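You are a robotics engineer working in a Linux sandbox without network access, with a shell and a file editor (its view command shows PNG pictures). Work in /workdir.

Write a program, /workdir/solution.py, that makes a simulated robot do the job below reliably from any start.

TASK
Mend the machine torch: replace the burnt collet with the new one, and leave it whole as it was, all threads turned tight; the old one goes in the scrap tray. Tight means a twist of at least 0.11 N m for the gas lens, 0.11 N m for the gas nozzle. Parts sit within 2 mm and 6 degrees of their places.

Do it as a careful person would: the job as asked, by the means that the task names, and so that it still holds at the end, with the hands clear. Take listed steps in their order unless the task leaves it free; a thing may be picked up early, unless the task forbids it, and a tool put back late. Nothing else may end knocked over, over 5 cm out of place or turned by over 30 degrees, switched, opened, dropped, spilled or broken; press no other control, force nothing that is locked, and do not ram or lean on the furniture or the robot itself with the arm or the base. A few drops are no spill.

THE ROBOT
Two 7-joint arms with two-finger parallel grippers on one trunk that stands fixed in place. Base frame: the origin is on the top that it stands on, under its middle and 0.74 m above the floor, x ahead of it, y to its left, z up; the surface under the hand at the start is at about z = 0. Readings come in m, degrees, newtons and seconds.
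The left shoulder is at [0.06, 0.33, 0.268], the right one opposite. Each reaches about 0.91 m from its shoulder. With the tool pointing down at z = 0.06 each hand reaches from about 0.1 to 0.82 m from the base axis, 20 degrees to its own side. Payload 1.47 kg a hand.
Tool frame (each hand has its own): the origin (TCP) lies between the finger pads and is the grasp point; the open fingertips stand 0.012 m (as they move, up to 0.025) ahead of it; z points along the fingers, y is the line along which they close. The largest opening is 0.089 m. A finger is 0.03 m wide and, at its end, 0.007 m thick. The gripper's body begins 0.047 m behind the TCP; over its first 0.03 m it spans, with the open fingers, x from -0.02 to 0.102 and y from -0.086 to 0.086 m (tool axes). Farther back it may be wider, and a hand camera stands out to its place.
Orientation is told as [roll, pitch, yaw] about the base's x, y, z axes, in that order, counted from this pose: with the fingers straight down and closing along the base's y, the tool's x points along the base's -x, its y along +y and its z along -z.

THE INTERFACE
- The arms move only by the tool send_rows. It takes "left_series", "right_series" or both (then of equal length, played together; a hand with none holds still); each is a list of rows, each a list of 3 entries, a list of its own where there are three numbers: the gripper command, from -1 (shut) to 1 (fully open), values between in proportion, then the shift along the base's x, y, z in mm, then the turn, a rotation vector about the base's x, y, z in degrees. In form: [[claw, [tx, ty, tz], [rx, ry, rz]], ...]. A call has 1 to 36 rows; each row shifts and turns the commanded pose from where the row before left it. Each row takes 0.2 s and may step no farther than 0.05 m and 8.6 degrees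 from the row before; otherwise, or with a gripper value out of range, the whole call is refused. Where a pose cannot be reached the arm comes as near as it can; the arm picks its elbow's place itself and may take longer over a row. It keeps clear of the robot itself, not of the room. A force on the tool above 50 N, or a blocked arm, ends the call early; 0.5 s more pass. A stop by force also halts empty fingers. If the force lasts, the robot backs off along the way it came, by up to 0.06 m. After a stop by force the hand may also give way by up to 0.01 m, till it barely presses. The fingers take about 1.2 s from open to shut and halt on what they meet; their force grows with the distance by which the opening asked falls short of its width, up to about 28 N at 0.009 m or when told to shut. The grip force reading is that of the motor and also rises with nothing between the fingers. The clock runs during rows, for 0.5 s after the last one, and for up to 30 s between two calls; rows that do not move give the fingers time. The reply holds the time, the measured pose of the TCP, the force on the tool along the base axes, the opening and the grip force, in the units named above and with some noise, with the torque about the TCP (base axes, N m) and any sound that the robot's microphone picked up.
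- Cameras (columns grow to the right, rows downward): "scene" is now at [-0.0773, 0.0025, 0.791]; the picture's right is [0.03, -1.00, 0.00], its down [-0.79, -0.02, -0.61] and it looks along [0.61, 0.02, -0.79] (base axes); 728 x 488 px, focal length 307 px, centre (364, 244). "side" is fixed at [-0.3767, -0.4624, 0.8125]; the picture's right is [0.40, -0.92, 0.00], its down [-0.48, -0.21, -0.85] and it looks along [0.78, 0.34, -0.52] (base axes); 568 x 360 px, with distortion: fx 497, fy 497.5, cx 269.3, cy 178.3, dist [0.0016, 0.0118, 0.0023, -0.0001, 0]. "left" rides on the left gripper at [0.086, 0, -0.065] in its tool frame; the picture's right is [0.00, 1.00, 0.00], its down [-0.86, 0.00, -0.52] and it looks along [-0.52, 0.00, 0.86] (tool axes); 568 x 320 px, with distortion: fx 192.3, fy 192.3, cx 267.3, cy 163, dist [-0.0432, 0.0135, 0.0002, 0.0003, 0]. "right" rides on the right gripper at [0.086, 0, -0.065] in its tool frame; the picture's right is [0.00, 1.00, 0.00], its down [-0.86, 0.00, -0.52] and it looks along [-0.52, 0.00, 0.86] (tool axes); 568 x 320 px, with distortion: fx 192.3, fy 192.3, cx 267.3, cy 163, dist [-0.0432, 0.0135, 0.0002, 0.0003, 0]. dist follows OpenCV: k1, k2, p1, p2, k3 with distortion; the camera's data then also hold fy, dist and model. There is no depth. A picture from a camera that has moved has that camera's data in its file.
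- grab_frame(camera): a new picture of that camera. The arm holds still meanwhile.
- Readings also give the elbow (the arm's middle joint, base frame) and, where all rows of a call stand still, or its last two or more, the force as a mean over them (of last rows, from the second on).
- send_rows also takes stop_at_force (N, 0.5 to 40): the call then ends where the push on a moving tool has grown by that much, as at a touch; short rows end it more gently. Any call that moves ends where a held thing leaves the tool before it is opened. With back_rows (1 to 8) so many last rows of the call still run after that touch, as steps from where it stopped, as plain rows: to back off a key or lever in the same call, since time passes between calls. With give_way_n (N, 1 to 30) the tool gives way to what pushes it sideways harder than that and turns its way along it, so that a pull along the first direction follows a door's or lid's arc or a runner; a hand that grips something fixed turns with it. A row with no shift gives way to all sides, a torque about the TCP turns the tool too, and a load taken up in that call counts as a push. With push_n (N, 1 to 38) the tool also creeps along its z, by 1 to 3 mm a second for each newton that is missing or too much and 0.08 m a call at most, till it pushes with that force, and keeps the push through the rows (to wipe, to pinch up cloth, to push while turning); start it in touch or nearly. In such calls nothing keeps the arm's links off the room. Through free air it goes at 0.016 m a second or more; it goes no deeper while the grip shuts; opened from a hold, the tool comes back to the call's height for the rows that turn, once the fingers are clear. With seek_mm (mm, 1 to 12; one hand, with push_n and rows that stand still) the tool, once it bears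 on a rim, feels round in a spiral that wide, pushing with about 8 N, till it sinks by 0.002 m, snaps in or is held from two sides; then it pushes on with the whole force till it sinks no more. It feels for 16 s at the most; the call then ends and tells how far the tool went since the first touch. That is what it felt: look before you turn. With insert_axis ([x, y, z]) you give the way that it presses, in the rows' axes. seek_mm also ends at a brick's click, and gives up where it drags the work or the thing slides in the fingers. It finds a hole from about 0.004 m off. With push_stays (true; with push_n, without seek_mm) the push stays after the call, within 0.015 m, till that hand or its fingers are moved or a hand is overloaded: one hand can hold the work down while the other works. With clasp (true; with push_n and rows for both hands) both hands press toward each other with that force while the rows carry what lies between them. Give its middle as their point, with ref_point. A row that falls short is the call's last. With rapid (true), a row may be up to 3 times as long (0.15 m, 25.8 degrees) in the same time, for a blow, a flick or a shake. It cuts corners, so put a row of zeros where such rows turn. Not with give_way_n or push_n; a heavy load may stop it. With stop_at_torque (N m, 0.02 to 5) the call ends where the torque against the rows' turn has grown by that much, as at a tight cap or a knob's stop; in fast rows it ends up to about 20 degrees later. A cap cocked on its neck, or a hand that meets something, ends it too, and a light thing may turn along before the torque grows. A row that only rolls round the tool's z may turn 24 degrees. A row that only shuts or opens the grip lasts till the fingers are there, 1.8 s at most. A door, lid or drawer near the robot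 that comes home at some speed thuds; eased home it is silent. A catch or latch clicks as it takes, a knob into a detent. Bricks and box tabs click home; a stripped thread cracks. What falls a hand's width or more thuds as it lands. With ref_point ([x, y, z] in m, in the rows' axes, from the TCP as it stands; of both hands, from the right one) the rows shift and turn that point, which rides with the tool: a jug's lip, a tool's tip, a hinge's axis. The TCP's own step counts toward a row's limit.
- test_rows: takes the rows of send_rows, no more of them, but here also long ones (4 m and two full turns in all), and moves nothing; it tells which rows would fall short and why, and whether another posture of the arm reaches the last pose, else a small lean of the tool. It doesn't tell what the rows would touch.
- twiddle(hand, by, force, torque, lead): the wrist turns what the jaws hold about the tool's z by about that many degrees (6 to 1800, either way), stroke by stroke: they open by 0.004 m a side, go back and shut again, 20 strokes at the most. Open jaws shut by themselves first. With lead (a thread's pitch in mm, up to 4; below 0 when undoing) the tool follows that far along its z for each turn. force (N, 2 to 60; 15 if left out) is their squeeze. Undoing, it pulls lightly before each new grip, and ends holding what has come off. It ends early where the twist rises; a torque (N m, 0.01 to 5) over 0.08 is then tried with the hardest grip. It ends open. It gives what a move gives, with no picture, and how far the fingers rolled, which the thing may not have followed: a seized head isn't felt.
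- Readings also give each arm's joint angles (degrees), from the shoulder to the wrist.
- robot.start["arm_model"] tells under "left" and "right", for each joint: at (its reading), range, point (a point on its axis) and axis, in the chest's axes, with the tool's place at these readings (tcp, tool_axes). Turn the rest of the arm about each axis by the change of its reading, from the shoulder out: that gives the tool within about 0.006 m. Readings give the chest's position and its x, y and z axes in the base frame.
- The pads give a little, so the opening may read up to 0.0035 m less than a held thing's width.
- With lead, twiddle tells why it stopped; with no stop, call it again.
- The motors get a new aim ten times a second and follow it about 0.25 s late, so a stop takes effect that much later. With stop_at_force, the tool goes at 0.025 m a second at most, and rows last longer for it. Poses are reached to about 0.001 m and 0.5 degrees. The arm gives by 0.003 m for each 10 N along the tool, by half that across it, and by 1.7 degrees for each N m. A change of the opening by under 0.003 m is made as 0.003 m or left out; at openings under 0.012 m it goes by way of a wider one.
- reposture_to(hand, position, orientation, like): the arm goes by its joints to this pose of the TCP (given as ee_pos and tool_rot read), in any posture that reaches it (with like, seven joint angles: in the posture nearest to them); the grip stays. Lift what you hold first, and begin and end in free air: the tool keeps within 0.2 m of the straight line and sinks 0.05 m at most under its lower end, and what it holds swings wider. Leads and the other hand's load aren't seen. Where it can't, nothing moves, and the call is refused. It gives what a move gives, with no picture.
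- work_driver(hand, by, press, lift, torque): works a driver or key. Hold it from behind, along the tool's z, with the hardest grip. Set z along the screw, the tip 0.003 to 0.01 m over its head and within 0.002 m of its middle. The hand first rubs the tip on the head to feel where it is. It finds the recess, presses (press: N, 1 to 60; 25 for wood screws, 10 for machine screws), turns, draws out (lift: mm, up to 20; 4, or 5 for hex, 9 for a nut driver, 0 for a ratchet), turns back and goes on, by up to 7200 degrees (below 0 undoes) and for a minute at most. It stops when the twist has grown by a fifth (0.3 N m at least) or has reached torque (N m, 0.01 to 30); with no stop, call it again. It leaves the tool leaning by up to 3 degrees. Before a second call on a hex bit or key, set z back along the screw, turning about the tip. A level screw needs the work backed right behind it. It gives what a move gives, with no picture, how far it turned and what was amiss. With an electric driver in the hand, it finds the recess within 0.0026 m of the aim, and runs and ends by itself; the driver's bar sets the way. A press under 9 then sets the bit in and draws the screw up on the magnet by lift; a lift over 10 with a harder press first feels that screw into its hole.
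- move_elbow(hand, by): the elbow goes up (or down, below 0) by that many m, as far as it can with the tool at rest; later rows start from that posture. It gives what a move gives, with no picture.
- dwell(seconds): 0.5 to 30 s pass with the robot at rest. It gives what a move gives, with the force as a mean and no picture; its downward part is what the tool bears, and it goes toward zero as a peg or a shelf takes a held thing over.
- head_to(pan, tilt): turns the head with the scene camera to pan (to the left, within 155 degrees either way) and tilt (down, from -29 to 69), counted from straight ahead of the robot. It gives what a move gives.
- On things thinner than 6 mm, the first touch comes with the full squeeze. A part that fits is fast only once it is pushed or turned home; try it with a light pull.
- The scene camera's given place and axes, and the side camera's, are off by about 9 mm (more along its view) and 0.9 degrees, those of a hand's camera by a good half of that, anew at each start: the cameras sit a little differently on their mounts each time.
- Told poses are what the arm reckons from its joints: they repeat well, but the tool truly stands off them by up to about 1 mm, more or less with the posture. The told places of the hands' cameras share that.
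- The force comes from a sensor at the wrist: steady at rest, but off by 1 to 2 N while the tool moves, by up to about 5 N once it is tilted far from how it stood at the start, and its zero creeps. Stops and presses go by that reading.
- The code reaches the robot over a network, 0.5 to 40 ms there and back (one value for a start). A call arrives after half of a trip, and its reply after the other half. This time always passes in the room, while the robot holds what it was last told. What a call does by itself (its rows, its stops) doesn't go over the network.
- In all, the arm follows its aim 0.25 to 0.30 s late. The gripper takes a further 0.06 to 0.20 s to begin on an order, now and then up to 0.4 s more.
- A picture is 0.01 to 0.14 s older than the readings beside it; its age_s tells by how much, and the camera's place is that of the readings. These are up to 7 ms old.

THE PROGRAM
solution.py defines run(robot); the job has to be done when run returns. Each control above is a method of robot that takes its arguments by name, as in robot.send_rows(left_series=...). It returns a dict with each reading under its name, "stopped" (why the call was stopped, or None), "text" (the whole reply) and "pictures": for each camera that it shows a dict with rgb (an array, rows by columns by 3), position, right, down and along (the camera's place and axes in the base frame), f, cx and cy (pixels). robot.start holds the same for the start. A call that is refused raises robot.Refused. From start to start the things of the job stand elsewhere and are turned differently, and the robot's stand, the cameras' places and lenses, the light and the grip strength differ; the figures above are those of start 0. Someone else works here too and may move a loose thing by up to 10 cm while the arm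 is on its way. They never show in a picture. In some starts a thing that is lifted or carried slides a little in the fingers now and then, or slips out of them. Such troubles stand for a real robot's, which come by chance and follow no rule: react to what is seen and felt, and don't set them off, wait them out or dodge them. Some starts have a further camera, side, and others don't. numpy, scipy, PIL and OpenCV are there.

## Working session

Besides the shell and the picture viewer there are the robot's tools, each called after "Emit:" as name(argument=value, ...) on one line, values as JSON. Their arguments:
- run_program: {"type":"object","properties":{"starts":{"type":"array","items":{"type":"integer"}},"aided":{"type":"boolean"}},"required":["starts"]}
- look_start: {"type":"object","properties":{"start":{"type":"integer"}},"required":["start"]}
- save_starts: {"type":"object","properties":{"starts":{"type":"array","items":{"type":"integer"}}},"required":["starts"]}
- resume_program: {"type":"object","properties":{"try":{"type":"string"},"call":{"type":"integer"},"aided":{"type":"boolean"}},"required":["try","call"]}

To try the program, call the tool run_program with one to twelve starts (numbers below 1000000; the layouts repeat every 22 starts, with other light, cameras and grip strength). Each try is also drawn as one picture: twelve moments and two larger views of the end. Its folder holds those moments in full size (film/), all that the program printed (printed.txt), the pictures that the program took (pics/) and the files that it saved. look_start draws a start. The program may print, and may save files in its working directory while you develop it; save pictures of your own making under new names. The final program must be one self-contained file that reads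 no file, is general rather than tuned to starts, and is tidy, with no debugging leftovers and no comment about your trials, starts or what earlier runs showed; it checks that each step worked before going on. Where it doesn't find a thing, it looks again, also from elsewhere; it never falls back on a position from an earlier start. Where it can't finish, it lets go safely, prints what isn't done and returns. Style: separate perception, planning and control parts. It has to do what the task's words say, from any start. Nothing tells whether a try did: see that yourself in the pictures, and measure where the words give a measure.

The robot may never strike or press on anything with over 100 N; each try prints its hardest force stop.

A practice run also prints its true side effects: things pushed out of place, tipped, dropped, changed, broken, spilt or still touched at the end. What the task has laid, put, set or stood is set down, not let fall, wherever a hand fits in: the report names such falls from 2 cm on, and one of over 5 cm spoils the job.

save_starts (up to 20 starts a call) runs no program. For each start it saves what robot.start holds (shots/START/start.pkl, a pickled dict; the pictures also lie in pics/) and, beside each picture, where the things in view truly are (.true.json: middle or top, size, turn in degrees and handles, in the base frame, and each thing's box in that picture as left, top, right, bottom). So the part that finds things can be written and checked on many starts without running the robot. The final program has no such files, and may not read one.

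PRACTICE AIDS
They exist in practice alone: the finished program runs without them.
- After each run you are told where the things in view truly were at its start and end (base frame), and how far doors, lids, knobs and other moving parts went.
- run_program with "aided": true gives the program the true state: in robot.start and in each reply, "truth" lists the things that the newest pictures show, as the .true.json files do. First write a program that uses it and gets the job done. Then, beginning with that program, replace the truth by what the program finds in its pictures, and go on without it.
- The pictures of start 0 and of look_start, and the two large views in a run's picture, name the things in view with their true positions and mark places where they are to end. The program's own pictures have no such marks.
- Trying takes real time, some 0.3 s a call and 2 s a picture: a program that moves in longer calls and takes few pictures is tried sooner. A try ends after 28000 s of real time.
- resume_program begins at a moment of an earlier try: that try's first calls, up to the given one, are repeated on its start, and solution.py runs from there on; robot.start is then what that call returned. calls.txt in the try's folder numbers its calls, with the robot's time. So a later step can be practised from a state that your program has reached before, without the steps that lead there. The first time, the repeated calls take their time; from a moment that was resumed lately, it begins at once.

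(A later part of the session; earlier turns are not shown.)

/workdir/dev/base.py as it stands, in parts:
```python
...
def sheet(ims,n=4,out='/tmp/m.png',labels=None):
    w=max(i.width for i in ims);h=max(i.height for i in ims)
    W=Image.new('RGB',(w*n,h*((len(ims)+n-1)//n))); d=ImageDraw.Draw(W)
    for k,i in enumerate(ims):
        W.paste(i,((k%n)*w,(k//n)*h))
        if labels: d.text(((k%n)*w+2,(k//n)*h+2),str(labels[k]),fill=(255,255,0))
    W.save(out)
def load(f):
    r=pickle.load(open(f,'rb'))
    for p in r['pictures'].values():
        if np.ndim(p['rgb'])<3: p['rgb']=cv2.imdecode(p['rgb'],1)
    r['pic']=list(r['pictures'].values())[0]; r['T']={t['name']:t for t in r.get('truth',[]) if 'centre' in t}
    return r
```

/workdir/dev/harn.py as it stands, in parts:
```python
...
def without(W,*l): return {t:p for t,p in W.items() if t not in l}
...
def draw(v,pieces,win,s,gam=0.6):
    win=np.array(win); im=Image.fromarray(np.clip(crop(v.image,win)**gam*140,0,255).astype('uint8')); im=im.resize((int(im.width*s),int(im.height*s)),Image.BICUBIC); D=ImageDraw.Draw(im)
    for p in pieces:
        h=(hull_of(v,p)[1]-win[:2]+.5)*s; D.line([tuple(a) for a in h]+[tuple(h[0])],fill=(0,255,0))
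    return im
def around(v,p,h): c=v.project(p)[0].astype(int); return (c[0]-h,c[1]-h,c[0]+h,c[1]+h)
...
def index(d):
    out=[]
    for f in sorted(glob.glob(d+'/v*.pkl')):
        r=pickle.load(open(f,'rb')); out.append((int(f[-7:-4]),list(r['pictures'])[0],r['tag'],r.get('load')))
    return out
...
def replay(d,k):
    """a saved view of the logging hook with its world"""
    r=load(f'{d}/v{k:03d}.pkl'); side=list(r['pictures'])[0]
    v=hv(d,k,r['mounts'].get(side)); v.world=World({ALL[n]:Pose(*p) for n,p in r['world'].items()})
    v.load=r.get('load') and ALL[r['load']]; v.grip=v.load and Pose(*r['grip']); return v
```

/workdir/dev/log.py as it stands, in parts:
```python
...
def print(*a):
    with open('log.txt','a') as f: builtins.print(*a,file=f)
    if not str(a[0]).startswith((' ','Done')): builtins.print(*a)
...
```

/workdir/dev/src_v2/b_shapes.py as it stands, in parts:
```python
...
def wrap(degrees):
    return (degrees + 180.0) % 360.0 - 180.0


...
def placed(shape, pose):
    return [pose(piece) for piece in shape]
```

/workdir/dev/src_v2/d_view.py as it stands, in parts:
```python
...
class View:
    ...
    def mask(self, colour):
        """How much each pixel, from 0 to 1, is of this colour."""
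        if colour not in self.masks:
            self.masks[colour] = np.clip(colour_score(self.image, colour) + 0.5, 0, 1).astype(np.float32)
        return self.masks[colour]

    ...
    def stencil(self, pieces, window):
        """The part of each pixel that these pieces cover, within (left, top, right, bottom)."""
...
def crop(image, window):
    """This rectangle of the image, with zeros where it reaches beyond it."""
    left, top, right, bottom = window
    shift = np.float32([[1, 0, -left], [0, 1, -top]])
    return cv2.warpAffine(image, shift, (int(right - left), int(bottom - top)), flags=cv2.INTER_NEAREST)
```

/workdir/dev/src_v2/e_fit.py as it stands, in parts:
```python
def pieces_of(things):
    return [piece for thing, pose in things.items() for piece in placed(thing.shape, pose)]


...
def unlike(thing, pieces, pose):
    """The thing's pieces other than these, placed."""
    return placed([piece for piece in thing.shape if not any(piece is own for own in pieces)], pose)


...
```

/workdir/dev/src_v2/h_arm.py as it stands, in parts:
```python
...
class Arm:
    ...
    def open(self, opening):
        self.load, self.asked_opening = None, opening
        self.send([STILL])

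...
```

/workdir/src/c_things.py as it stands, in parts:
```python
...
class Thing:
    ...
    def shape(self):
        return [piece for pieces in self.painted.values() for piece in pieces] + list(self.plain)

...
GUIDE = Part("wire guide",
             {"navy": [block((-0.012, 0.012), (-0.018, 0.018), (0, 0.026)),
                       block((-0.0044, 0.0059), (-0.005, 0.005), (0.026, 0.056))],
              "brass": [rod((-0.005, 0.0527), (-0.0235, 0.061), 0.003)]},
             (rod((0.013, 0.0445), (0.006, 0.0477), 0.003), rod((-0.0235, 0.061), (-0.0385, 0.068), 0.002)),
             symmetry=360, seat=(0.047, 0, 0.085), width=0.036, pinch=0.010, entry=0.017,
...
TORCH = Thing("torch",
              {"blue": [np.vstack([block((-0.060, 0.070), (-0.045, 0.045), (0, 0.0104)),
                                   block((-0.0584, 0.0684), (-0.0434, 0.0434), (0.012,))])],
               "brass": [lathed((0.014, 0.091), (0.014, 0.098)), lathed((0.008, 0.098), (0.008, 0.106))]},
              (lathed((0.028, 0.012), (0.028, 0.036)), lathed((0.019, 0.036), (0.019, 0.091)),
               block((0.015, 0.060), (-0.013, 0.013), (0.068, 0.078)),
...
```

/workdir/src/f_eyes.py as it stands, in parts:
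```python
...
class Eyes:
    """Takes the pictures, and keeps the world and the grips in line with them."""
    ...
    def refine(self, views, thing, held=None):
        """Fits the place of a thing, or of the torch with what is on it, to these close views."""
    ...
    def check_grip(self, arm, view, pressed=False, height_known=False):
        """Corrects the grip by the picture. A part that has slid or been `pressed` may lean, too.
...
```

```bash
cd /workdir; grep -n "Done: screw the gas nozzle on" -A80 runs/023_start401/log.txt | cut -c1-330; echo; grep -n "Done: screw the gas nozzle on" -A40 runs/023_start399/log.txt | cut -c1-400
```

```text
325:Done: screw the gas nozzle on.
326-      r pick/approach/open 1 t 565.9 p [0.2252, -0.1006, 0.1815] e [ 0.  -0.2  0. ] r [0.1, -0.1, 120.9] F [-0.7, 0.3, 0.5] Tz -0.02 w 0.0555 j [13, -44, 37, 154, 27, 65, 88] 
327-      r approach/travel/follow 22 t 570.9 p [0.3458, -0.1009, 0.1064] e [ 0.1  0.1 -0.1] r [-0.3, 0.0, -135.2] F [-1.0, 0.2, 0.4] Tz -0.02 w 0.0555 j [24, -8, 14, 148, 3, 40, -9] 
328-   v038 right approach
329-   * refine True wire guide at [ 0.3461 -0.1003  0.    ] yaw -135.2 lean 0.0 ERR [-0.  -1.4 -0.1] tyaw -135.0 ttilt 0 cpu 0.1
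330-      r approach/move/follow 2 t 572.0 p [0.3462, -0.1006, 0.1023] e [ 0.1 -0.3  0. ] r [-0.2, 0.0, -135.2] F [-0.9, 0.0, 0.5] Tz -0.01 w 0.0555 j [24, -7, 14, 148, 3, 39, -8] 
331-      r pick/feel/follow 15 t 575.6 p [0.3458, -0.1002, 0.0347] e [-0.3  0.1  0.2] r [-0.3, 0.0, -135.2] F [-0.2, -0.2, 0.5] Tz -0.02 w 0.0555 j [23, 4, 14, 150, -1, 25, -4] 
332-      r shift/pick/shut_on 1 t 577.0 p [0.3457, -0.1002, 0.0347] e [-0.4  0.1  0.2] r [-0.3, 0.0, -135.2] F [-0.4, -0.1, 0.6] Tz -0.02 w 0.0359 j [23, 4, 14, 150, -1, 25, -4] 
333-      r pick/feel/follow 4 t 578.3 p [0.3461, -0.1, 0.0498] e [0.  0.3 0.3] r [-0.2, 0.0, -135.2] F [-0.8, 0.1, -0.6] Tz -0.02 w 0.0359 j [23, 1, 15, 150, 0, 28, -6] 
334-      r pick/move/follow 2 t 579.3 p [0.3462, -0.1001, 0.0678] e [0.1 0.2 0.3] r [-0.3, 0.0, -135.2] F [-0.8, -0.4, -0.5] Tz -0.01 w 0.0359 j [23, -2, 15, 149, 1, 32, -7] 
335-      r carry/travel/follow 17 t 581.0 p [0.3458, -0.1009, 0.2173] e [0. 0. 0.] r [-0.2, 0.1, -135.3] F [-0.9, -0.1, 0.3] Tz -0.02 w 0.0033 j [24, -19, 13, 138, 5, 61, -10] heard: thud | stopped in row 7 (right hand): the held thing left the tool; the commanded pose is now the measured one
336-Trying again, since the wire guide has left the fingers.
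337-      r recover/free_hand/open 1 t 582.2 p [0.3458, -0.1009, 0.2172] e [ 0.   0.  -0.1] r [-0.2, 0.1, -135.3] F [-0.9, -0.1, 0.4] Tz -0.02 w 0.0189 j [24, -19, 13, 138, 5, 61, -10] 
338-      r free_hand/move/follow 3 t 583.4 p [0.3456, -0.1009, 0.2673] e [-0.2  0.   0. ] r [-0.2, 0.1, -135.3] F [-0.6, 0.1, 0.3] Tz -0.02 w 0.0189 j [23, -22, 12, 131, 5, 69, -10] 
339-      r search/travel/follow 6 t 585.2 p [0.3457, -0.1008, 0.28] e [-0.1  0.1  0. ] r [-0.2, 0.0, -141.2] F [-0.6, 0.4, 0.5] Tz -0.02 w 0.0189 j [22, -22, 13, 129, 5, 72, -5] 
340-   v039 right search
341-      r search/travel/follow 17 t 589.2 p [0.2706, -0.0071, 0.2802] e [-0.2  0.2  0.2] r [0.0, 0.1, 128.8] F [-0.9, 0.0, 0.5] Tz -0.02 w 0.0189 j [12, -23, 38, 126, 14, 73, 94] 
342-   v040 right search
343-   * find_anywhere False wire guide cpu 2.2
344-      r search/travel/follow 28 t 597.7 p [0.4213, -0.1947, 0.2802] e [ 0.5 -0.2  0.2] r [0.1, 0.1, -51.5] F [-1.0, -0.1, 0.0] Tz -0.02 w 0.0189 j [30, -18, -8, 126, -2, 71, -105] 
345-   v041 right search
346-   * find_anywhere False wire guide cpu 2.3
347-      r search/travel/follow 17 t 604.0 p [0.4627, -0.007, 0.2796] e [-0.2  0.1 -0.4] r [0.3, 0.0, -141.1] F [-0.9, -0.2, 0.5] Tz -0.01 w 0.0189 j [33, 7, 5, 99, -1, 73, 0] 
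348-   v042 right search
349-   * find_anywhere False wire guide cpu 4.7
350-      r rest/travel/follow 23 t 614.0 p [0.1995, -0.6291, 0.4179] e [-0.  -0.1  0. ] r [0.2, -0.1, -154.7] F [-0.6, -0.2, 0.0] Tz -0.01 w 0.0189 j [14, -47, -42, 107, -31, 108, -53] 
351-   v043 scene search
352-   * find_anywhere False wire guide cpu 7.2
353-Stopped, since the wire guide is nowhere to be seen. Not done: fit the wire guide.
354-      r free_hand/move/follow 3 t 623.5 p [0.1995, -0.6285, 0.4684] e [-0.   0.5  0.5] r [0.2, 0.0, -154.6] F [-1.2, -0.1, 0.3] Tz -0.02 w 0.0189 j [16, -41, -42, 96, -29, 114, -56] 
355-      r rest/travel/follow 7 t 625.5 p [0.2, -0.6288, 0.4177] e [ 0.5  0.2 -0.2] r [0.2, 0.0, -154.7] F [-1.2, -0.2, 0.5] Tz -0.02 w 0.0189 j [14, -47, -42, 107, -31, 108, -53] 

327:Done: screw the gas nozzle on.
328-      r pick/approach/open 1 t 544.1 p [0.65, -0.025, 0.1814] e [-0.4  0.1 -0.1] r [-0.1, -0.1, 109.2] F [-0.5, -0.2, -0.1] Tz 0.0 w 0.056 j [31, 42, -6, 63, 4, 74, 95] 
329-      r approach/travel/follow 20 t 548.7 p [0.6453, -0.1462, 0.1057] e [-0.6 -0.1 -0.4] r [0.1, 10.0, -164.9] F [-0.2, -0.2, 0.0] Tz 0.0 w 0.056 j [14, 28, 3, 102, -3, 39, 4] 
330-   v038 right approach
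331-   * refine True wire guide at [ 0.6419 -0.1465 -0.    ] yaw 13.5 lean 0.0 ERR [-7.3 -2.4 -0.1] tyaw 15.0 ttilt 0 cpu 0.1
332-      r approach/move/follow 2 t 549.9 p [0.6378, -0.1478, 0.1017] e [-0.  -0.3 -0.2] r [0.1, 10.1, -166.4] F [-0.3, -0.2, 0.0] Tz 0.0 w 0.056 j [14, 27, 3, 104, -3, 37, 6] 
333-      r pick/feel/follow 15 t 553.5 p [0.6378, -0.148, 0.0351] e [-0.  -0.5  0.1] r [0.1, 10.0, -166.4] F [-0.4, -0.6, 0.3] Tz 0.02 w 0.056 j [15, 34, 2, 105, -4, 29, 7] 
334-      r shift/pick/shut_on 1 t 554.8 p [0.6378, -0.148, 0.0353] e [-0.  -0.5  0.3] r [0.1, 10.1, -166.4] F [-0.7, -0.6, 0.4] Tz 0.01 w 0.036 j [15, 34, 2, 105, -4, 29, 7] 
335-      r pick/feel/follow 4 t 556.2 p [0.6373, -0.1478, 0.0499] e [-0.5 -0.3 -0.1] r [0.1, 10.0, -166.4] F [-0.3, -0.2, -1.0] Tz 0.0 w 0.036 j [15, 32, 2, 105, -4, 31, 7] 
336-      r pick/move/follow 2 t 557.1 p [0.6379, -0.1473, 0.0684] e [0.1 0.2 0.4] r [0.1, 10.1, -166.4] F [-0.4, -0.4, -0.8] Tz 0.01 w 0.036 j [15, 31, 2, 105, -4, 33, 7] 
337-      r carry/travel/follow 16 t 560.9 p [0.6934, -0.0247, 0.1626] e [-0.   0.   0.5] r [0.0, 10.3, -179.8] F [-0.4, -0.6, -0.6] Tz 0.02 w 0.036 j [25, 43, 1, 66, -6, 60, 29] 
338-   v039 right carry
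339-   * check_grip None wire guide at [ 0.7007 -0.0242  0.1152] yaw 0.2 lean 9.5 ERR [-10.4  -0.3 -14.4] tyaw 0.0 ttilt 0 cpu 0.3
340-   * refine True torch at [ 0.6501 -0.025   0.    ] yaw -0.2 lean 0.0 cpu 0.1
341-      r insert/move/follow 3 t 562.6 p [0.6979, -0.0262, 0.1653] e [ 0.2 -0.6  0.4] r [-0.1, 0.8, -179.8] F [-0.4, -0.5, -0.8] Tz 0.01 w 0.036 j [24, 58, 3, 38, -3, 82, 26] 
342-      r insert/feel/follow 12 t 565.1 p [0.6983, -0.0259, 0.1359] e [ 0.6 -0.3 -0. ] r [0.0, 0.9, -179.8] F [-0.7, -0.3, 0.3] Tz 0.0 w 0.036 j [24, 58, 3, 44, -3, 77, 26] stopped in row 10 (right hand): the force on the tool changed by as much as was asked; the commanded pose now lies on the row's line, as far along as the tool got
343-      r put/insert/seek 2 t 582.3 p [0.6969, -0.0234, 0.136] e [0. 0. 0.] r [0.0, 1.1, 179.8] F [-1.4, -1.3, 5.8] Tz -0.01 w 0.036 j [24, 57, 3, 45, -3, 76, 27] the right tool went since the first touch: [-0.0011, 0.0024, 0.0002]
344-      r shift/put/open 1 t 583.9 p [0.6967, -0.0235, 0.1359] e [-0.2 -0.1 -0.1] r [0.0, 1.1, 179.8] F [-0.2, -0.5, -0.1] Tz 0.0 w 0.0556 j [24, 57, 3, 45, -3, 76, 27] 
345-      r put/move/follow 3 t 585.0 p [0.6784, -0.0317, 0.1871] e [-0.5  0.4 -4.2] r [-0.1, 0.9, 179.8] F [-0.3, -0.5, -0.1] Tz 0.0 w 0.0556 j [24, 49, 3, 51, -3, 78, 27] 
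346-   v040 right put
347-   * MISSES wire guide at [ 0.6971 -0.0251  0.085 ] yaw -0.2 lean 0.0 ERR [-52.4  10.9  84.9] tyaw 41.0 ttilt 0
348-Trying again, since the wire guide is not where it was put.
349-      r free_hand/move/follow 3 t 586.2 p [0.6642, -0.039, 0.2367] e [-1.2 -0.4 -4.6] r [-0.1, 0.9, 179.8] F [-0.3, -0.5, -0.1] Tz 0.01 w 0.0556 j [24, 44, 3, 51, -2, 83, 27] 
350-      r search/travel/follow 9 t 588.6 p [0.6469, -0.0487, 0.2756] e [-0.6  0.2 -4.4] r [-0.1, -0.3, -154.7] F [-0.5, -0.4, -0.2] Tz 0.0 w 0.0556 j [21, 41, 7, 50, -5, 88, 2] 
351-Trying again, since the arm has fallen short.
352-      r free_hand/move/follow 3 t 589.8 p [0.6237, -0.0593, 0.3257] e [-1.2  0.4 -4.3] r [-0.1, -0.2, -154.7] F [-0.6, -0.4, -0.2] Tz 0.0 w 0.0556 j [21, 35, 8, 51, -4, 93, 2] 
353-      r search/travel/follow 7 t 591.7 p [0.6468, -0.0489, 0.2756] e [-0.7  0.  -4.4] r [-0.1, -0.2, -154.7] F [-0.3, -0.2, -0.2] Tz 0.0 w 0.0556 j [21, 41, 7, 50, -5, 88, 2] 
354-Trying again, since the arm has fallen short.
355-      r free_hand/move/follow 3 t 592.9 p [0.6235, -0.0595, 0.3258] e [-1.4  0.2 -4.2] r [-0.1, -0.2, -154.7] F [-0.4, -0.4, 0.0] Tz 0.0 w 0.0556 j [21, 35, 8, 51, -4, 93, 2] 
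356-      r search/travel/follow 7 t 594.8 p [0.6463, -0.0486, 0.2752] e [-1.2  0.3 -4.8] r [-0.1, -0.3, -154.7] F [-0.4, -0.4, -0.1] Tz 0.01 w 0.0556 j [21, 40, 7, 51, -5, 88, 2] 
357-Trying again, since the arm has fallen short.
358-      r free_hand/move/follow 3 t 596.0 p [0.6241, -0.0595, 0.326] e [-0.8  0.2 -4. ] r [-0.1, -0.2, -154.7] F [-0.5, -0.2, 0.1] Tz 0.0 w 0.0556 j [21, 35, 8, 51, -4, 93, 2] 
359-      r search/travel/follow 7 t 598.0 p [0.6465, -0.049, 0.2756] e [-1.  -0.1 -4.4] r [-0.1, -0.2, -154.7] F [-0.5, -0.3, -0.1] Tz -0.01 w 0.0556 j [21, 40, 7, 51, -4, 88, 2] 
360-Trying again, since the arm has fallen short.
361-      r free_hand/move/follow 3 t 599.1 p [0.6243, -0.0599, 0.3261] e [-0.6 -0.2 -3.9] r [-0.1, -0.1, -154.7] F [-0.6, -0.6, 0.4] Tz 0.0 w 0.0556 j [21, 35, 7, 51, -4, 93, 2] 
362-      r search/travel/follow 7 t 601.1 p [0.6469, -0.0489, 0.2752] e [-0.6  0.  -4.8] r [-0.1, -0.3, -154.7] F [-0.4, -0.4, 0.0] Tz 0.0 w 0.0556 j [21, 40, 7, 51, -4, 88, 2] 
363-Trying again, since the arm has fallen short.
364-      r free_hand/move/follow 3 t 602.2 p [0.6238, -0.0594, 0.3254] e [-1.1  0.3 -4.6] r [-0.1, -0.2, -154.7] F [-0.5, -0.3, 0.0] Tz 0.0 w 0.0556 j [21, 35, 7, 51, -4, 93, 2] 
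365-      r search/travel/follow 7 t 604.2 p [0.6467, -0.0483, 0.2757] e [-0.8  0.6 -4.3] r [-0.1, -0.3, -154.7] F [-0.4, -0.5, -0.1] Tz -0.01 w 0.0556 j [21, 41, 7, 50, -4, 88, 2] 
366-Trying again, since the arm has fallen short.
367-Stopped, since the wire guide could not be moved. Not done: fit the wire guide.
```

View /workdir/runs/023_start401/film.png

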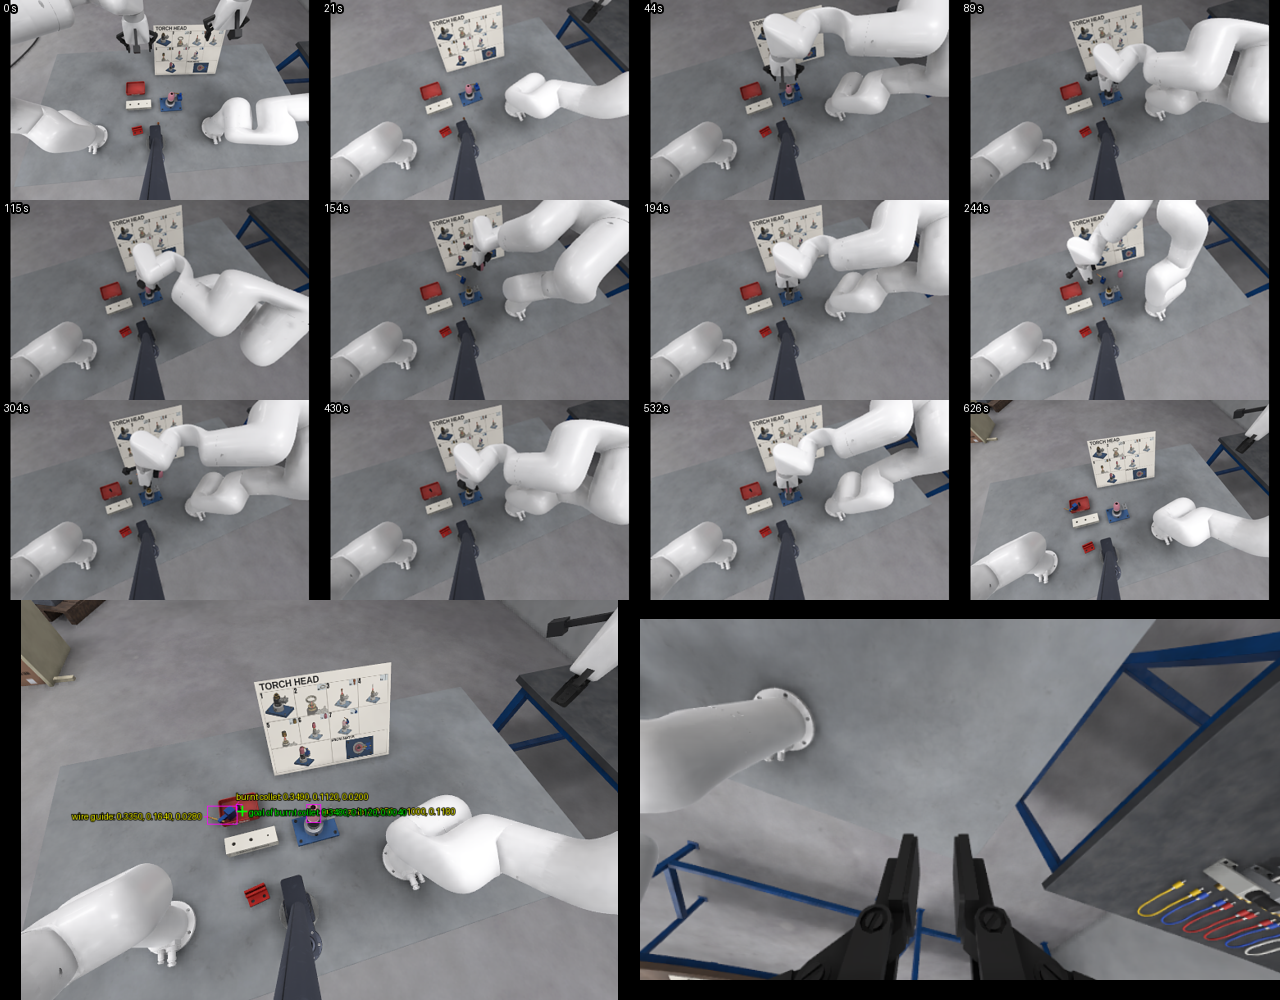

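```bash
cd /workdir; for f in runs/022_start396/printed.txt runs/022_start405/printed.txt runs/022_start410/printed.txt runs/023*/log.txt; do grep -h -B1 -A4 "insert/seek.*first touch: \[[^]]*\]$" $f | cut -c1-200; echo; done | head -90
cat > /tmp/b.py <<'E'
exec(open('/workdir/dev/harn.py').read())
from types import SimpleNamespace as NS
ims=[]
d='/workdir/runs/023_start399'
v=replay(d,38); pose=v.world[GUIDE]; w=around(v,pose(GUIDE.middle),50)
E=Eyes(None,v.world); print(pose.place,pose.yaw,v.r['T']['wire guide']); E.refine([v],GUIDE); f=v.world[GUIDE]
M=lambda v,w:Image.fromarray((crop(v.mask('navy'),np.array(w))*255).astype('uint8')).convert('RGB').resize((400,400))
ims+=[draw(v,[],w,4),draw(v,placed(GUIDE.shape,pose),w,4),draw(v,placed(GUIDE.shape,f),w,4),M(v,w)]
v=replay(d,39); pose=v.tool*v.grip
arm=NS(load=v.load,tool=v.tool,grip=v.grip); Eyes(None,v.world).check_grip(arm,v); f=v.tool*arm.grip
w=around(v,pose(v.load.middle),100)
ims+=[draw(v,[],w,2),draw(v,placed(v.load.shape,pose),w,2),draw(v,placed(v.load.shape,f),w,2),M(v,w)]
sheet(ims,4)
E
python3 /tmp/b.py
```

```text
      r insert/feel/follow 17 t 336.3 p [0.6011, -0.0733, 0.1357] e [ 0.2  0.  -0. ] r [0.0, 0.1, -151.0] F [-0.3, -0.5, -0.5] Tz 0.0 w 0.0221 j [-3, 35, 36, 91, -23, 61, 10] stopped in row 16 (right 
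      r put/insert/seek 2 t 353.7 p [0.6011, -0.0736, 0.1342] e [0. 0. 0.] r [0.1, 0.8, -152.8] F [-4.6, -1.5, 10.2] Tz -0.02 w 0.0216 j [-2, 34, 35, 92, -22, 59, 11] the right tool went since the fir
      r screw_on/rewind/open 1 t 355.3 p [0.6009, -0.0737, 0.1342] e [-0.2 -0.1  0. ] r [0.1, 0.7, -152.8] F [0.2, 0.2, 0.3] Tz -0.01 w 0.0361 j [-2, 34, 35, 92, -22, 59, 11] 
      r screw_on/rewind/roll 6 t 357.1 p [0.6016, -0.0741, 0.1285] e [0. 0. 0.] r [0.2, 0.7, -44.6] F [-0.1, -0.1, 0.0] Tz -0.02 w 0.0361 j [-15, 43, 53, 90, -36, 65, -88] 
      r rewind/move/follow 2 t 358.0 p [0.6004, -0.0735, 0.1331] e [-0.5 -0.2 -0.3] r [0.1, 0.0, -44.7] F [-0.1, 0.0, 0.1] Tz -0.01 w 0.0361 j [-14, 42, 53, 90, -36, 65, -88] 
      r screw_on/rewind/shut_on 1 t 359.4 p [0.6004, -0.0735, 0.1332] e [-0.5 -0.2 -0.2] r [0.1, 0.0, -44.7] F [-0.2, 0.0, 0.2] Tz -0.02 w 0.0224 j [-14, 42, 53, 90, -36, 65, -88] 

      r insert/feel/follow 19 t 449.5 p [0.4056, -0.3718, 0.1326] e [-0.5 -0.2 -0. ] r [0.1, -0.1, -179.9] F [-0.8, 0.0, -0.4] Tz -0.01 w 0.0356 j [0, -15, -6, 149, -2, 45, -5] stopped in row 18 (righ
      r put/insert/seek 2 t 466.9 p [0.4051, -0.3712, 0.1309] e [0. 0. 0.] r [0.5, -0.5, 179.4] F [-6.2, -5.0, 7.9] Tz -0.02 w 0.0347 j [0, -14, -5, 149, -2, 45, -3] the right tool went since the firs
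      r screw_on/rewind/open 1 t 468.5 p [0.405, -0.3712, 0.1309] e [-0.1  0.   0. ] r [0.4, -0.6, 179.4] F [0.2, 0.1, -0.2] Tz 0.0 w 0.0502 j [0, -14, -5, 149, -2, 45, -3] 
      r screw_on/rewind/roll 6 t 470.2 p [0.4061, -0.3682, 0.1276] e [ 1.   3.  -3.3] r [0.3, -0.6, -76.6] F [0.1, -0.1, -0.1] Tz 0.0 w 0.0502 j [12, -15, -19, 150, -7, 44, -103] 
      r rewind/move/follow 2 t 471.2 p [0.4069, -0.3691, 0.1276] e [ 0.8  2.5 -3.1] r [0.1, -0.2, -76.7] F [0.0, 0.2, -0.2] Tz -0.01 w 0.0502 j [12, -15, -19, 150, -7, 44, -104] 
      r screw_on/rewind/shut_on 1 t 472.6 p [0.4064, -0.3692, 0.1275] e [ 0.3  2.4 -3.2] r [-0.2, -0.2, -76.7] F [-2.0, -1.8, 0.6] Tz -0.01 w 0.036 j [12, -15, -19, 149, -7, 44, -103] 

      r insert/feel/follow 8 t 532.1 p [0.2253, -0.1475, 0.1333] e [-0.   0.3 -0. ] r [-0.2, 0.0, -89.7] F [0.2, -0.4, -0.6] Tz -0.01 w 0.0359 j [15, -46, 35, 165, 29, 59, -66] stopped in row 4 (right
      r put/insert/seek 2 t 550.5 p [0.2251, -0.1478, 0.1195] e [0. 0. 0.] r [-0.4, 0.1, -90.4] F [-2.4, -0.4, 9.0] Tz -0.02 w 0.0359 j [16, -44, 34, 167, 29, 55, -64] the right tool went since the fi
      r transfer/put/open 1 t 552.5 p [0.2251, -0.1479, 0.1195] e [ 0.  -0.1  0. ] r [-0.4, 0.0, -90.4] F [0.2, -0.3, 0.3] Tz -0.01 w 0.0556 j [16, -44, 34, 167, 29, 55, -64] 
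      r put/move/follow 4 t 553.8 p [0.2242, -0.1495, 0.1866] e [0. 0. 0.] r [-0.8, 0.2, -90.4] F [-0.1, -0.2, 0.0] Tz -0.01 w 0.0556 j [16, -51, 27, 159, 23, 70, -63] 
   v041 right put
Done: fit the wire guide.

      r insert/feel/follow 22 t 463.1 p [0.6508, -0.0253, 0.1307] e [-0.4 -0.2 -0. ] r [0.0, 0.1, -149.7] F [-0.1, 0.3, 0.3] Tz 0.0 w 0.0356 j [19, 45, 12, 68, -9, 67, 1] stopped in row 20 (right hand
      r put/insert/seek 2 t 480.2 p [0.6505, -0.0256, 0.1306] e [0. 0. 0.] r [0.0, 1.1, -150.5] F [-8.0, 1.1, 9.6] Tz 0.02 w 0.0356 j [19, 43, 11, 70, -9, 65, 2] the right tool went since the first to
      r screw_on/rewind/open 1 t 481.8 p [0.6505, -0.0255, 0.1305] e [ 0.   0.1 -0.1] r [0.0, 1.1, -150.5] F [-0.3, -0.1, 0.1] Tz 0.0 w 0.0496 j [19, 43, 11, 70, -9, 65, 2] 
      r screw_on/rewind/roll 6 t 483.6 p [0.6524, -0.0287, 0.1243] e [0. 0. 0.] r [0.0, 0.8, -43.1] F [-0.2, 0.0, -0.1] Tz -0.01 w 0.0496 j [8, 49, 30, 67, -23, 69, -98] 
      r rewind/move/follow 2 t 484.5 p [0.6505, -0.0251, 0.1304] e [-0.7  0.  -0.2] r [-0.1, 0.1, -43.2] F [-0.3, -0.1, -0.3] Tz 0.0 w 0.0496 j [9, 48, 30, 67, -23, 70, -98] 
      r screw_on/rewind/shut_on 1 t 485.9 p [0.6504, -0.0252, 0.1304] e [-0.8 -0.1 -0.2] r [-0.1, 0.1, -43.2] F [-0.1, -0.1, 0.0] Tz -0.01 w 0.036 j [9, 48, 30, 67, -23, 70, -98] 
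--
      r insert/feel/follow 12 t 565.1 p [0.6983, -0.0259, 0.1359] e [ 0.6 -0.3 -0. ] r [0.0, 0.9, -179.8] F [-0.7, -0.3, 0.3] Tz 0.0 w 0.036 j [24, 58, 3, 44, -3, 77, 26] stopped in row 10 (right hand
      r put/insert/seek 2 t 582.3 p [0.6969, -0.0234, 0.136] e [0. 0. 0.] r [0.0, 1.1, 179.8] F [-1.4, -1.3, 5.8] Tz -0.01 w 0.036 j [24, 57, 3, 45, -3, 76, 27] the right tool went since the first tou
      r shift/put/open 1 t 583.9 p [0.6967, -0.0235, 0.1359] e [-0.2 -0.1 -0.1] r [0.0, 1.1, 179.8] F [-0.2, -0.5, -0.1] Tz 0.0 w 0.0556 j [24, 57, 3, 45, -3, 76, 27] 
      r put/move/follow 3 t 585.0 p [0.6784, -0.0317, 0.1871] e [-0.5  0.4 -4.2] r [-0.1, 0.9, 179.8] F [-0.3, -0.5, -0.1] Tz 0.0 w 0.0556 j [24, 49, 3, 51, -3, 78, 27] 
   v040 right put
   * MISSES wire guide at [ 0.6971 -0.0251  0.085 ] yaw -0.2 lean 0.0 ERR [-52.4  10.9  84.9] tyaw 41.0 ttilt 0

      r insert/feel/follow 20 t 363.5 p [0.2254, -0.1013, 0.1359] e [-0.1 -0.5 -0. ] r [0.0, 0.3, -120.3] F [-1.3, -0.2, 0.0] Tz -0.01 w 0.0218 j [33, -32, 21, 161, 15, 50, -17] stopped in row 18 (rig
      r put/insert/seek 2 t 380.9 p [0.225, -0.1016, 0.1337] e [0. 0. 0.] r [-0.1, 0.8, -121.6] F [-1.0, 2.1, 5.7] Tz -0.01 w 0.0215 j [33, -33, 21, 161, 15, 49, -16] the right tool went since the fir
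      r screw_on/rewind/open 1 t 382.4 p [0.2249, -0.1017, 0.1337] e [-0.1 -0.1  0. ] r [-0.1, 0.8, -121.6] F [-0.8, -0.3, 0.4] Tz -0.02 w 0.0359 j [33, -33, 21, 161, 15, 49, -16] 
      r screw_on/rewind/roll 6 t 384.2 p [0.2241, -0.103, 0.1306] e [-0.9 -1.4 -3.1] r [0.1, 0.4, -15.7] F [-0.7, 0.2, 0.5] Tz -0.01 w 0.0359 j [54, -30, 0, 162, 0, 48, -110] 
      r rewind/move/follow 2 t 385.2 p [0.2247, -0.1021, 0.1304] e [-0.8 -1.3 -3.3] r [0.0, -0.1, -15.7] F [-0.7, 0.2, 0.6] Tz -0.02 w 0.0359 j [53, -30, 0, 162, 0, 48, -110] 
      r screw_on/rewind/shut_on 1 t 386.5 p [0.2252, -0.1009, 0.1314] e [-0.3 -0.1 -2.3] r [0.2, -0.2, -15.7] F [0.5, 3.1, 0.6] Tz -0.02 w 0.0218 j [53, -30, 0, 161, 0, 48, -110] 

      l insert/feel/follow 22 t 473.7 p [0.5142, 0.2648, 0.132] e [-0.8  0.2 -0. ] r [0.0, 0.0, 165.4] F [-3.3, -1.6, -0.7] Tz -0.01 w 0.0352 j [0, 5, 8, 127, -1, 47, -5] stopped in row 20 (left hand)
      l put/insert/seek 2 t 491.1 p [0.5117, 0.2646, 0.1318] e [0. 0. 0.] r [-0.7, 3.5, 164.1] F [11.2, 5.0, 2.1] Tz 0.0 w 0.0348 j [0, 2, 8, 131, -1, 42, -6] the left tool went since the first touch:
      l screw_on/rewind/open 1 t 492.6 p [0.5117, 0.2647, 0.1317] e [ 0.   0.1 -0.1] r [-0.7, 3.5, 164.2] F [0.6, 0.3, 0.2] Tz -0.01 w 0.05 j [0, 2, 8, 131, -1, 41, -6] 
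      l screw_on/rewind/roll 7 t 494.6 p [0.5056, 0.2607, 0.128] e [0. 0. 0.] r [-0.2, 2.4, -78.7] F [0.1, 0.3, 0.1] Tz 0.0 w 0.0503 j [5, 5, 4, 128, -3, 47, 113] 
      l rewind/move/follow 2 t 495.5 p [0.5154, 0.2649, 0.1317] e [ 0.4  0.3 -0.1] r [-0.1, 0.3, -78.5] F [0.3, 0.5, 0.2] Tz -0.01 w 0.05 j [4, 5, 4, 127, 0, 47, 110] 
      l screw_on/rewind/shut_on 1 t 496.8 p [0.5133, 0.2649, 0.1313] e [-1.7  0.3 -0.5] r [-0.4, 0.0, -78.6] F [-3.7, -0.6, 1.8] Tz 0.0 w 0.0352 j [4, 5, 4, 127, 0, 47, 109] 
--
      l insert/feel/follow 12 t 585.5 p [0.5465, 0.2986, 0.1196] e [ 0.3  0.2 -0. ] r [0.0, -0.1, -134.4] F [0.4, -0.2, 0.4] Tz -0.01 w 0.036 j [5, 11, -1, 121, 0, 46, 48] stopped in row 10 (left hand
      l put/insert/seek 2 t 602.6 p [0.5461, 0.2986, 0.1196] e [0. 0. 0.] r [0.0, 0.2, -135.1] F [2.0, -1.8, 3.0] Tz 0.0 w 0.036 j [5, 11, -1, 122, 0, 46, 48] the left tool went since the first touch:
      l shift/put/open 1 t 604.2 p [0.5461, 0.2986, 0.1195] e [ 0.   0.  -0.1] r [0.0, 0.2, -135.1] F [0.3, 0.0, 0.0] Tz -0.01 w 0.0556 j [5, 11, -1, 122, 0, 46, 48] 
      l put/move/follow 4 t 605.5 p [0.5448, 0.2996, 0.1886] e [-1.3  1.  -2.7] r [0.0, 0.2, -135.1] F [0.6, -0.1, 0.1] Tz -0.01 w 0.0556 j [5, 5, -1, 117, 0, 57, 48] 
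   v040 left put
Done: fit the wire guide.

      r insert/feel/follow 22 t 465.8 p [0.2246, -0.1006, 0.131] e [-0.2 -0.  -0. ] r [0.0, 0.1, -120.4] F [-1.6, 1.1, -0.5] Tz 0.01 w 0.0357 j [-70, 50, 124, 158, -44, 63, 30] stopped in row 21 (righ
      r put/insert/seek 2 t 482.9 p [0.2263, -0.1012, 0.131] e [0. 0. 0.] r [-2.9, 1.0, -123.9] F [-3.6, -0.2, 9.9] Tz 0.02 w 0.0348 j [-71, 52, 122, 159, -45, 62, 32] the right tool went since the fi
      r screw_on/rewind/open 1 t 484.5 p [0.226, -0.1012, 0.131] e [-0.3  0.   0. ] r [-2.9, 1.0, -124.0] F [-0.4, -0.6, -0.2] Tz -0.02 w 0.0505 j [-71, 52, 122, 159, -45, 62, 32] 
      r screw_on/rewind/roll 6 t 486.3 p [0.227, -0.1029, 0.1271] e [ 0.7 -1.7 -3.9] r [-2.8, 0.7, -15.7] F [-0.2, 0.1, -0.2] Tz -0.01 w 0.0505 j [-54, 68, 113, 154, -57, 82, -62] 
      r rewind/move/follow 2 t 487.3 p [0.2253, -0.102, 0.1271] e [ 0.5 -1.4 -3.9] r [0.1, -0.3, -16.1] F [-0.8, -0.5, 0.2] Tz 0.0 w 0.0505 j [-56, 70, 115, 156, -59, 81, -61] 
      r screw_on/rewind/shut_on 1 t 488.6 p [0.2257, -0.1008, 0.128] e [ 0.9 -0.2 -3. ] r [0.3, -0.2, -16.2] F [0.7, 2.3, 1.6] Tz -0.02 w 0.036 j [-56, 70, 115, 156, -59, 81, -61] 

[ 0.6501 -0.145  -0.    ] 14.956731425923001 {'name': 'wire guide', 'centre': [0.637, -0.147, 0.035], 'size': [0.053, 0.036, 0.07], 'yaw': 15.0, 'tilt': 0, 'foot_top_z': [0.0, 0.07]}
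```

View /tmp/m.png

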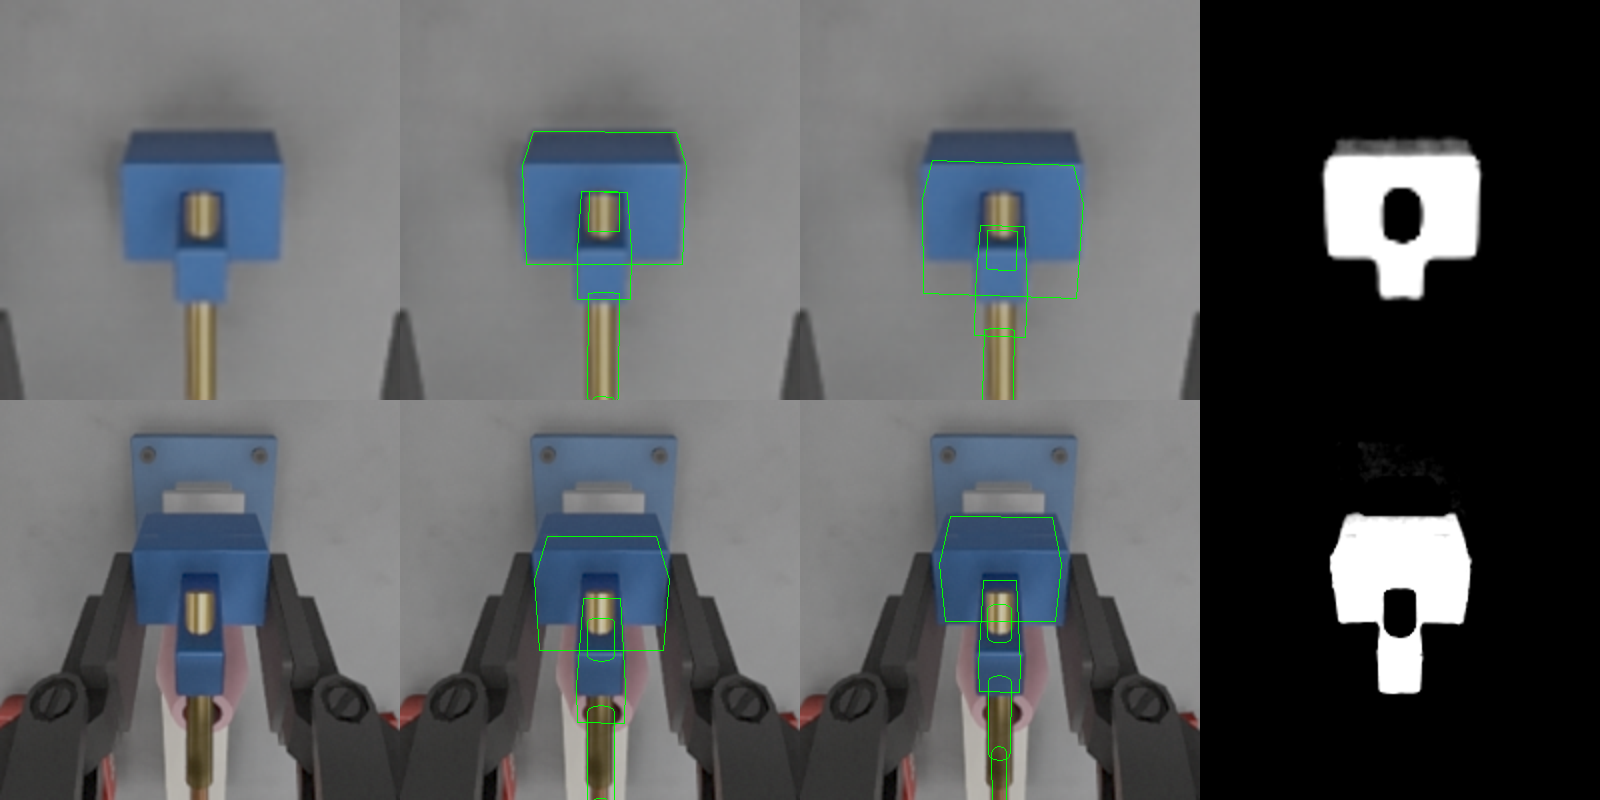

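```bash
cd /workdir; cat > /tmp/c.py <<'E'
exec(open('/workdir/dev/harn.py').read())
for d in sorted(glob.glob('/workdir/runs/02[123]_*')):
    out=[]
    for k,side,tag,ld in index(d):
        if tag not in('approach','put','use') or ld: continue
        v=replay(d,k)
        if GUIDE not in v.world or TORCH not in v.world or side not in v.r['mounts']: continue
        sm=cv2.GaussianBlur(v.image,(0,0),0.6); h,s,val=cv2.split(cv2.cvtColor(sm,cv2.COLOR_RGB2HSV))
        W=(0,0,v.image.shape[1],v.image.shape[0])
        def vals(th,pieces):
            pose=v.world[th]; ps=placed(pieces,pose)
            m=v.stencil(ps,W)*(1-v.stencil(v.own+[p for p in pieces_of(v.world.without(th))+unlike(th,pieces,pose) if p[:,2].max()>ps[0][:,2].max()],W))
            m=cv2.erode((m>0.9).astype('uint8'),np.ones((5,5)))>0
            m&=np.abs(wrap(h-217))<25
            return s[m],(s*val)[m]
        out.append((*vals(GUIDE,GUIDE.painted['navy'][:1]),*vals(TORCH,TORCH.painted['blue'])))
    q=lambda i,p:np.round([np.percentile(o[i],p) for o in out if len(o[i])>60] or [0],2)
    print(d[-12:],'navy sat p10 min/med',q(0,10).min(),np.median(q(0,10)),'chroma p10 min',q(1,10).min(),' plate sat p90 max/med',q(2,90).max(),np.median(q(2,90)),'p50',np.median(q(2,50)))
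E
python3 /tmp/c.py
```

```text
s/021_start1 navy sat p10 min/med 0.58 0.65 chroma p10 min 0.31  plate sat p90 max/med 0.56 0.52 p50 0.49
022_start396 navy sat p10 min/med 0.44 0.65 chroma p10 min 0.22  plate sat p90 max/med 0.56 0.52 p50 0.49
022_start398 navy sat p10 min/med 0.54 0.68 chroma p10 min 0.3  plate sat p90 max/med 0.58 0.54 p50 0.49
022_start399 navy sat p10 min/med 0.47 0.61 chroma p10 min 0.25  plate sat p90 max/med 0.56 0.51 p50 0.48
022_start400 navy sat p10 min/med 0.53 0.66 chroma p10 min 0.3  plate sat p90 max/med 0.56 0.52 p50 0.49
022_start401 navy sat p10 min/med 0.58 0.67 chroma p10 min 0.32  plate sat p90 max/med 0.6 0.555 p50 0.495
022_start402 navy sat p10 min/med 0.47 0.6 chroma p10 min 0.27  plate sat p90 max/med 0.57 0.525 p50 0.49
022_start405 navy sat p10 min/med 0.41 0.63 chroma p10 min 0.28  plate sat p90 max/med 0.57 0.52 p50 0.48
022_start410 navy sat p10 min/med 0.46 0.64 chroma p10 min 0.25  plate sat p90 max/med 0.6 0.54 p50 0.48
022_start411 navy sat p10 min/med 0.51 0.64 chroma p10 min 0.27  plate sat p90 max/med 0.58 0.53499997 p50 0.5
022_start412 navy sat p10 min/med 0.36 0.63 chroma p10 min 0.17  plate sat p90 max/med 0.56 0.515 p50 0.48
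022_start413 navy sat p10 min/med 0.55 0.65 chroma p10 min 0.26  plate sat p90 max/med 0.58 0.55 p50 0.51
022_start415 navy sat p10 min/med 0.54 0.66 chroma p10 min 0.25  plate sat p90 max/med 0.59 0.54 p50 0.48
023_start399 navy sat p10 min/med 0.04 0.63 chroma p10 min 0.04  plate sat p90 max/med 0.55 0.51 p50 0.49
023_start401 navy sat p10 min/med 0.62 0.67 chroma p10 min 0.31  plate sat p90 max/med 0.59 0.55 p50 0.49
023_start413 navy sat p10 min/med 0.55 0.68 chroma p10 min 0.27  plate sat p90 max/med 0.58 0.55 p50 0.51
023_start415 navy sat p10 min/med 0.58 0.675 chroma p10 min 0.29  plate sat p90 max/med 0.61 0.54 p50 0.48
```

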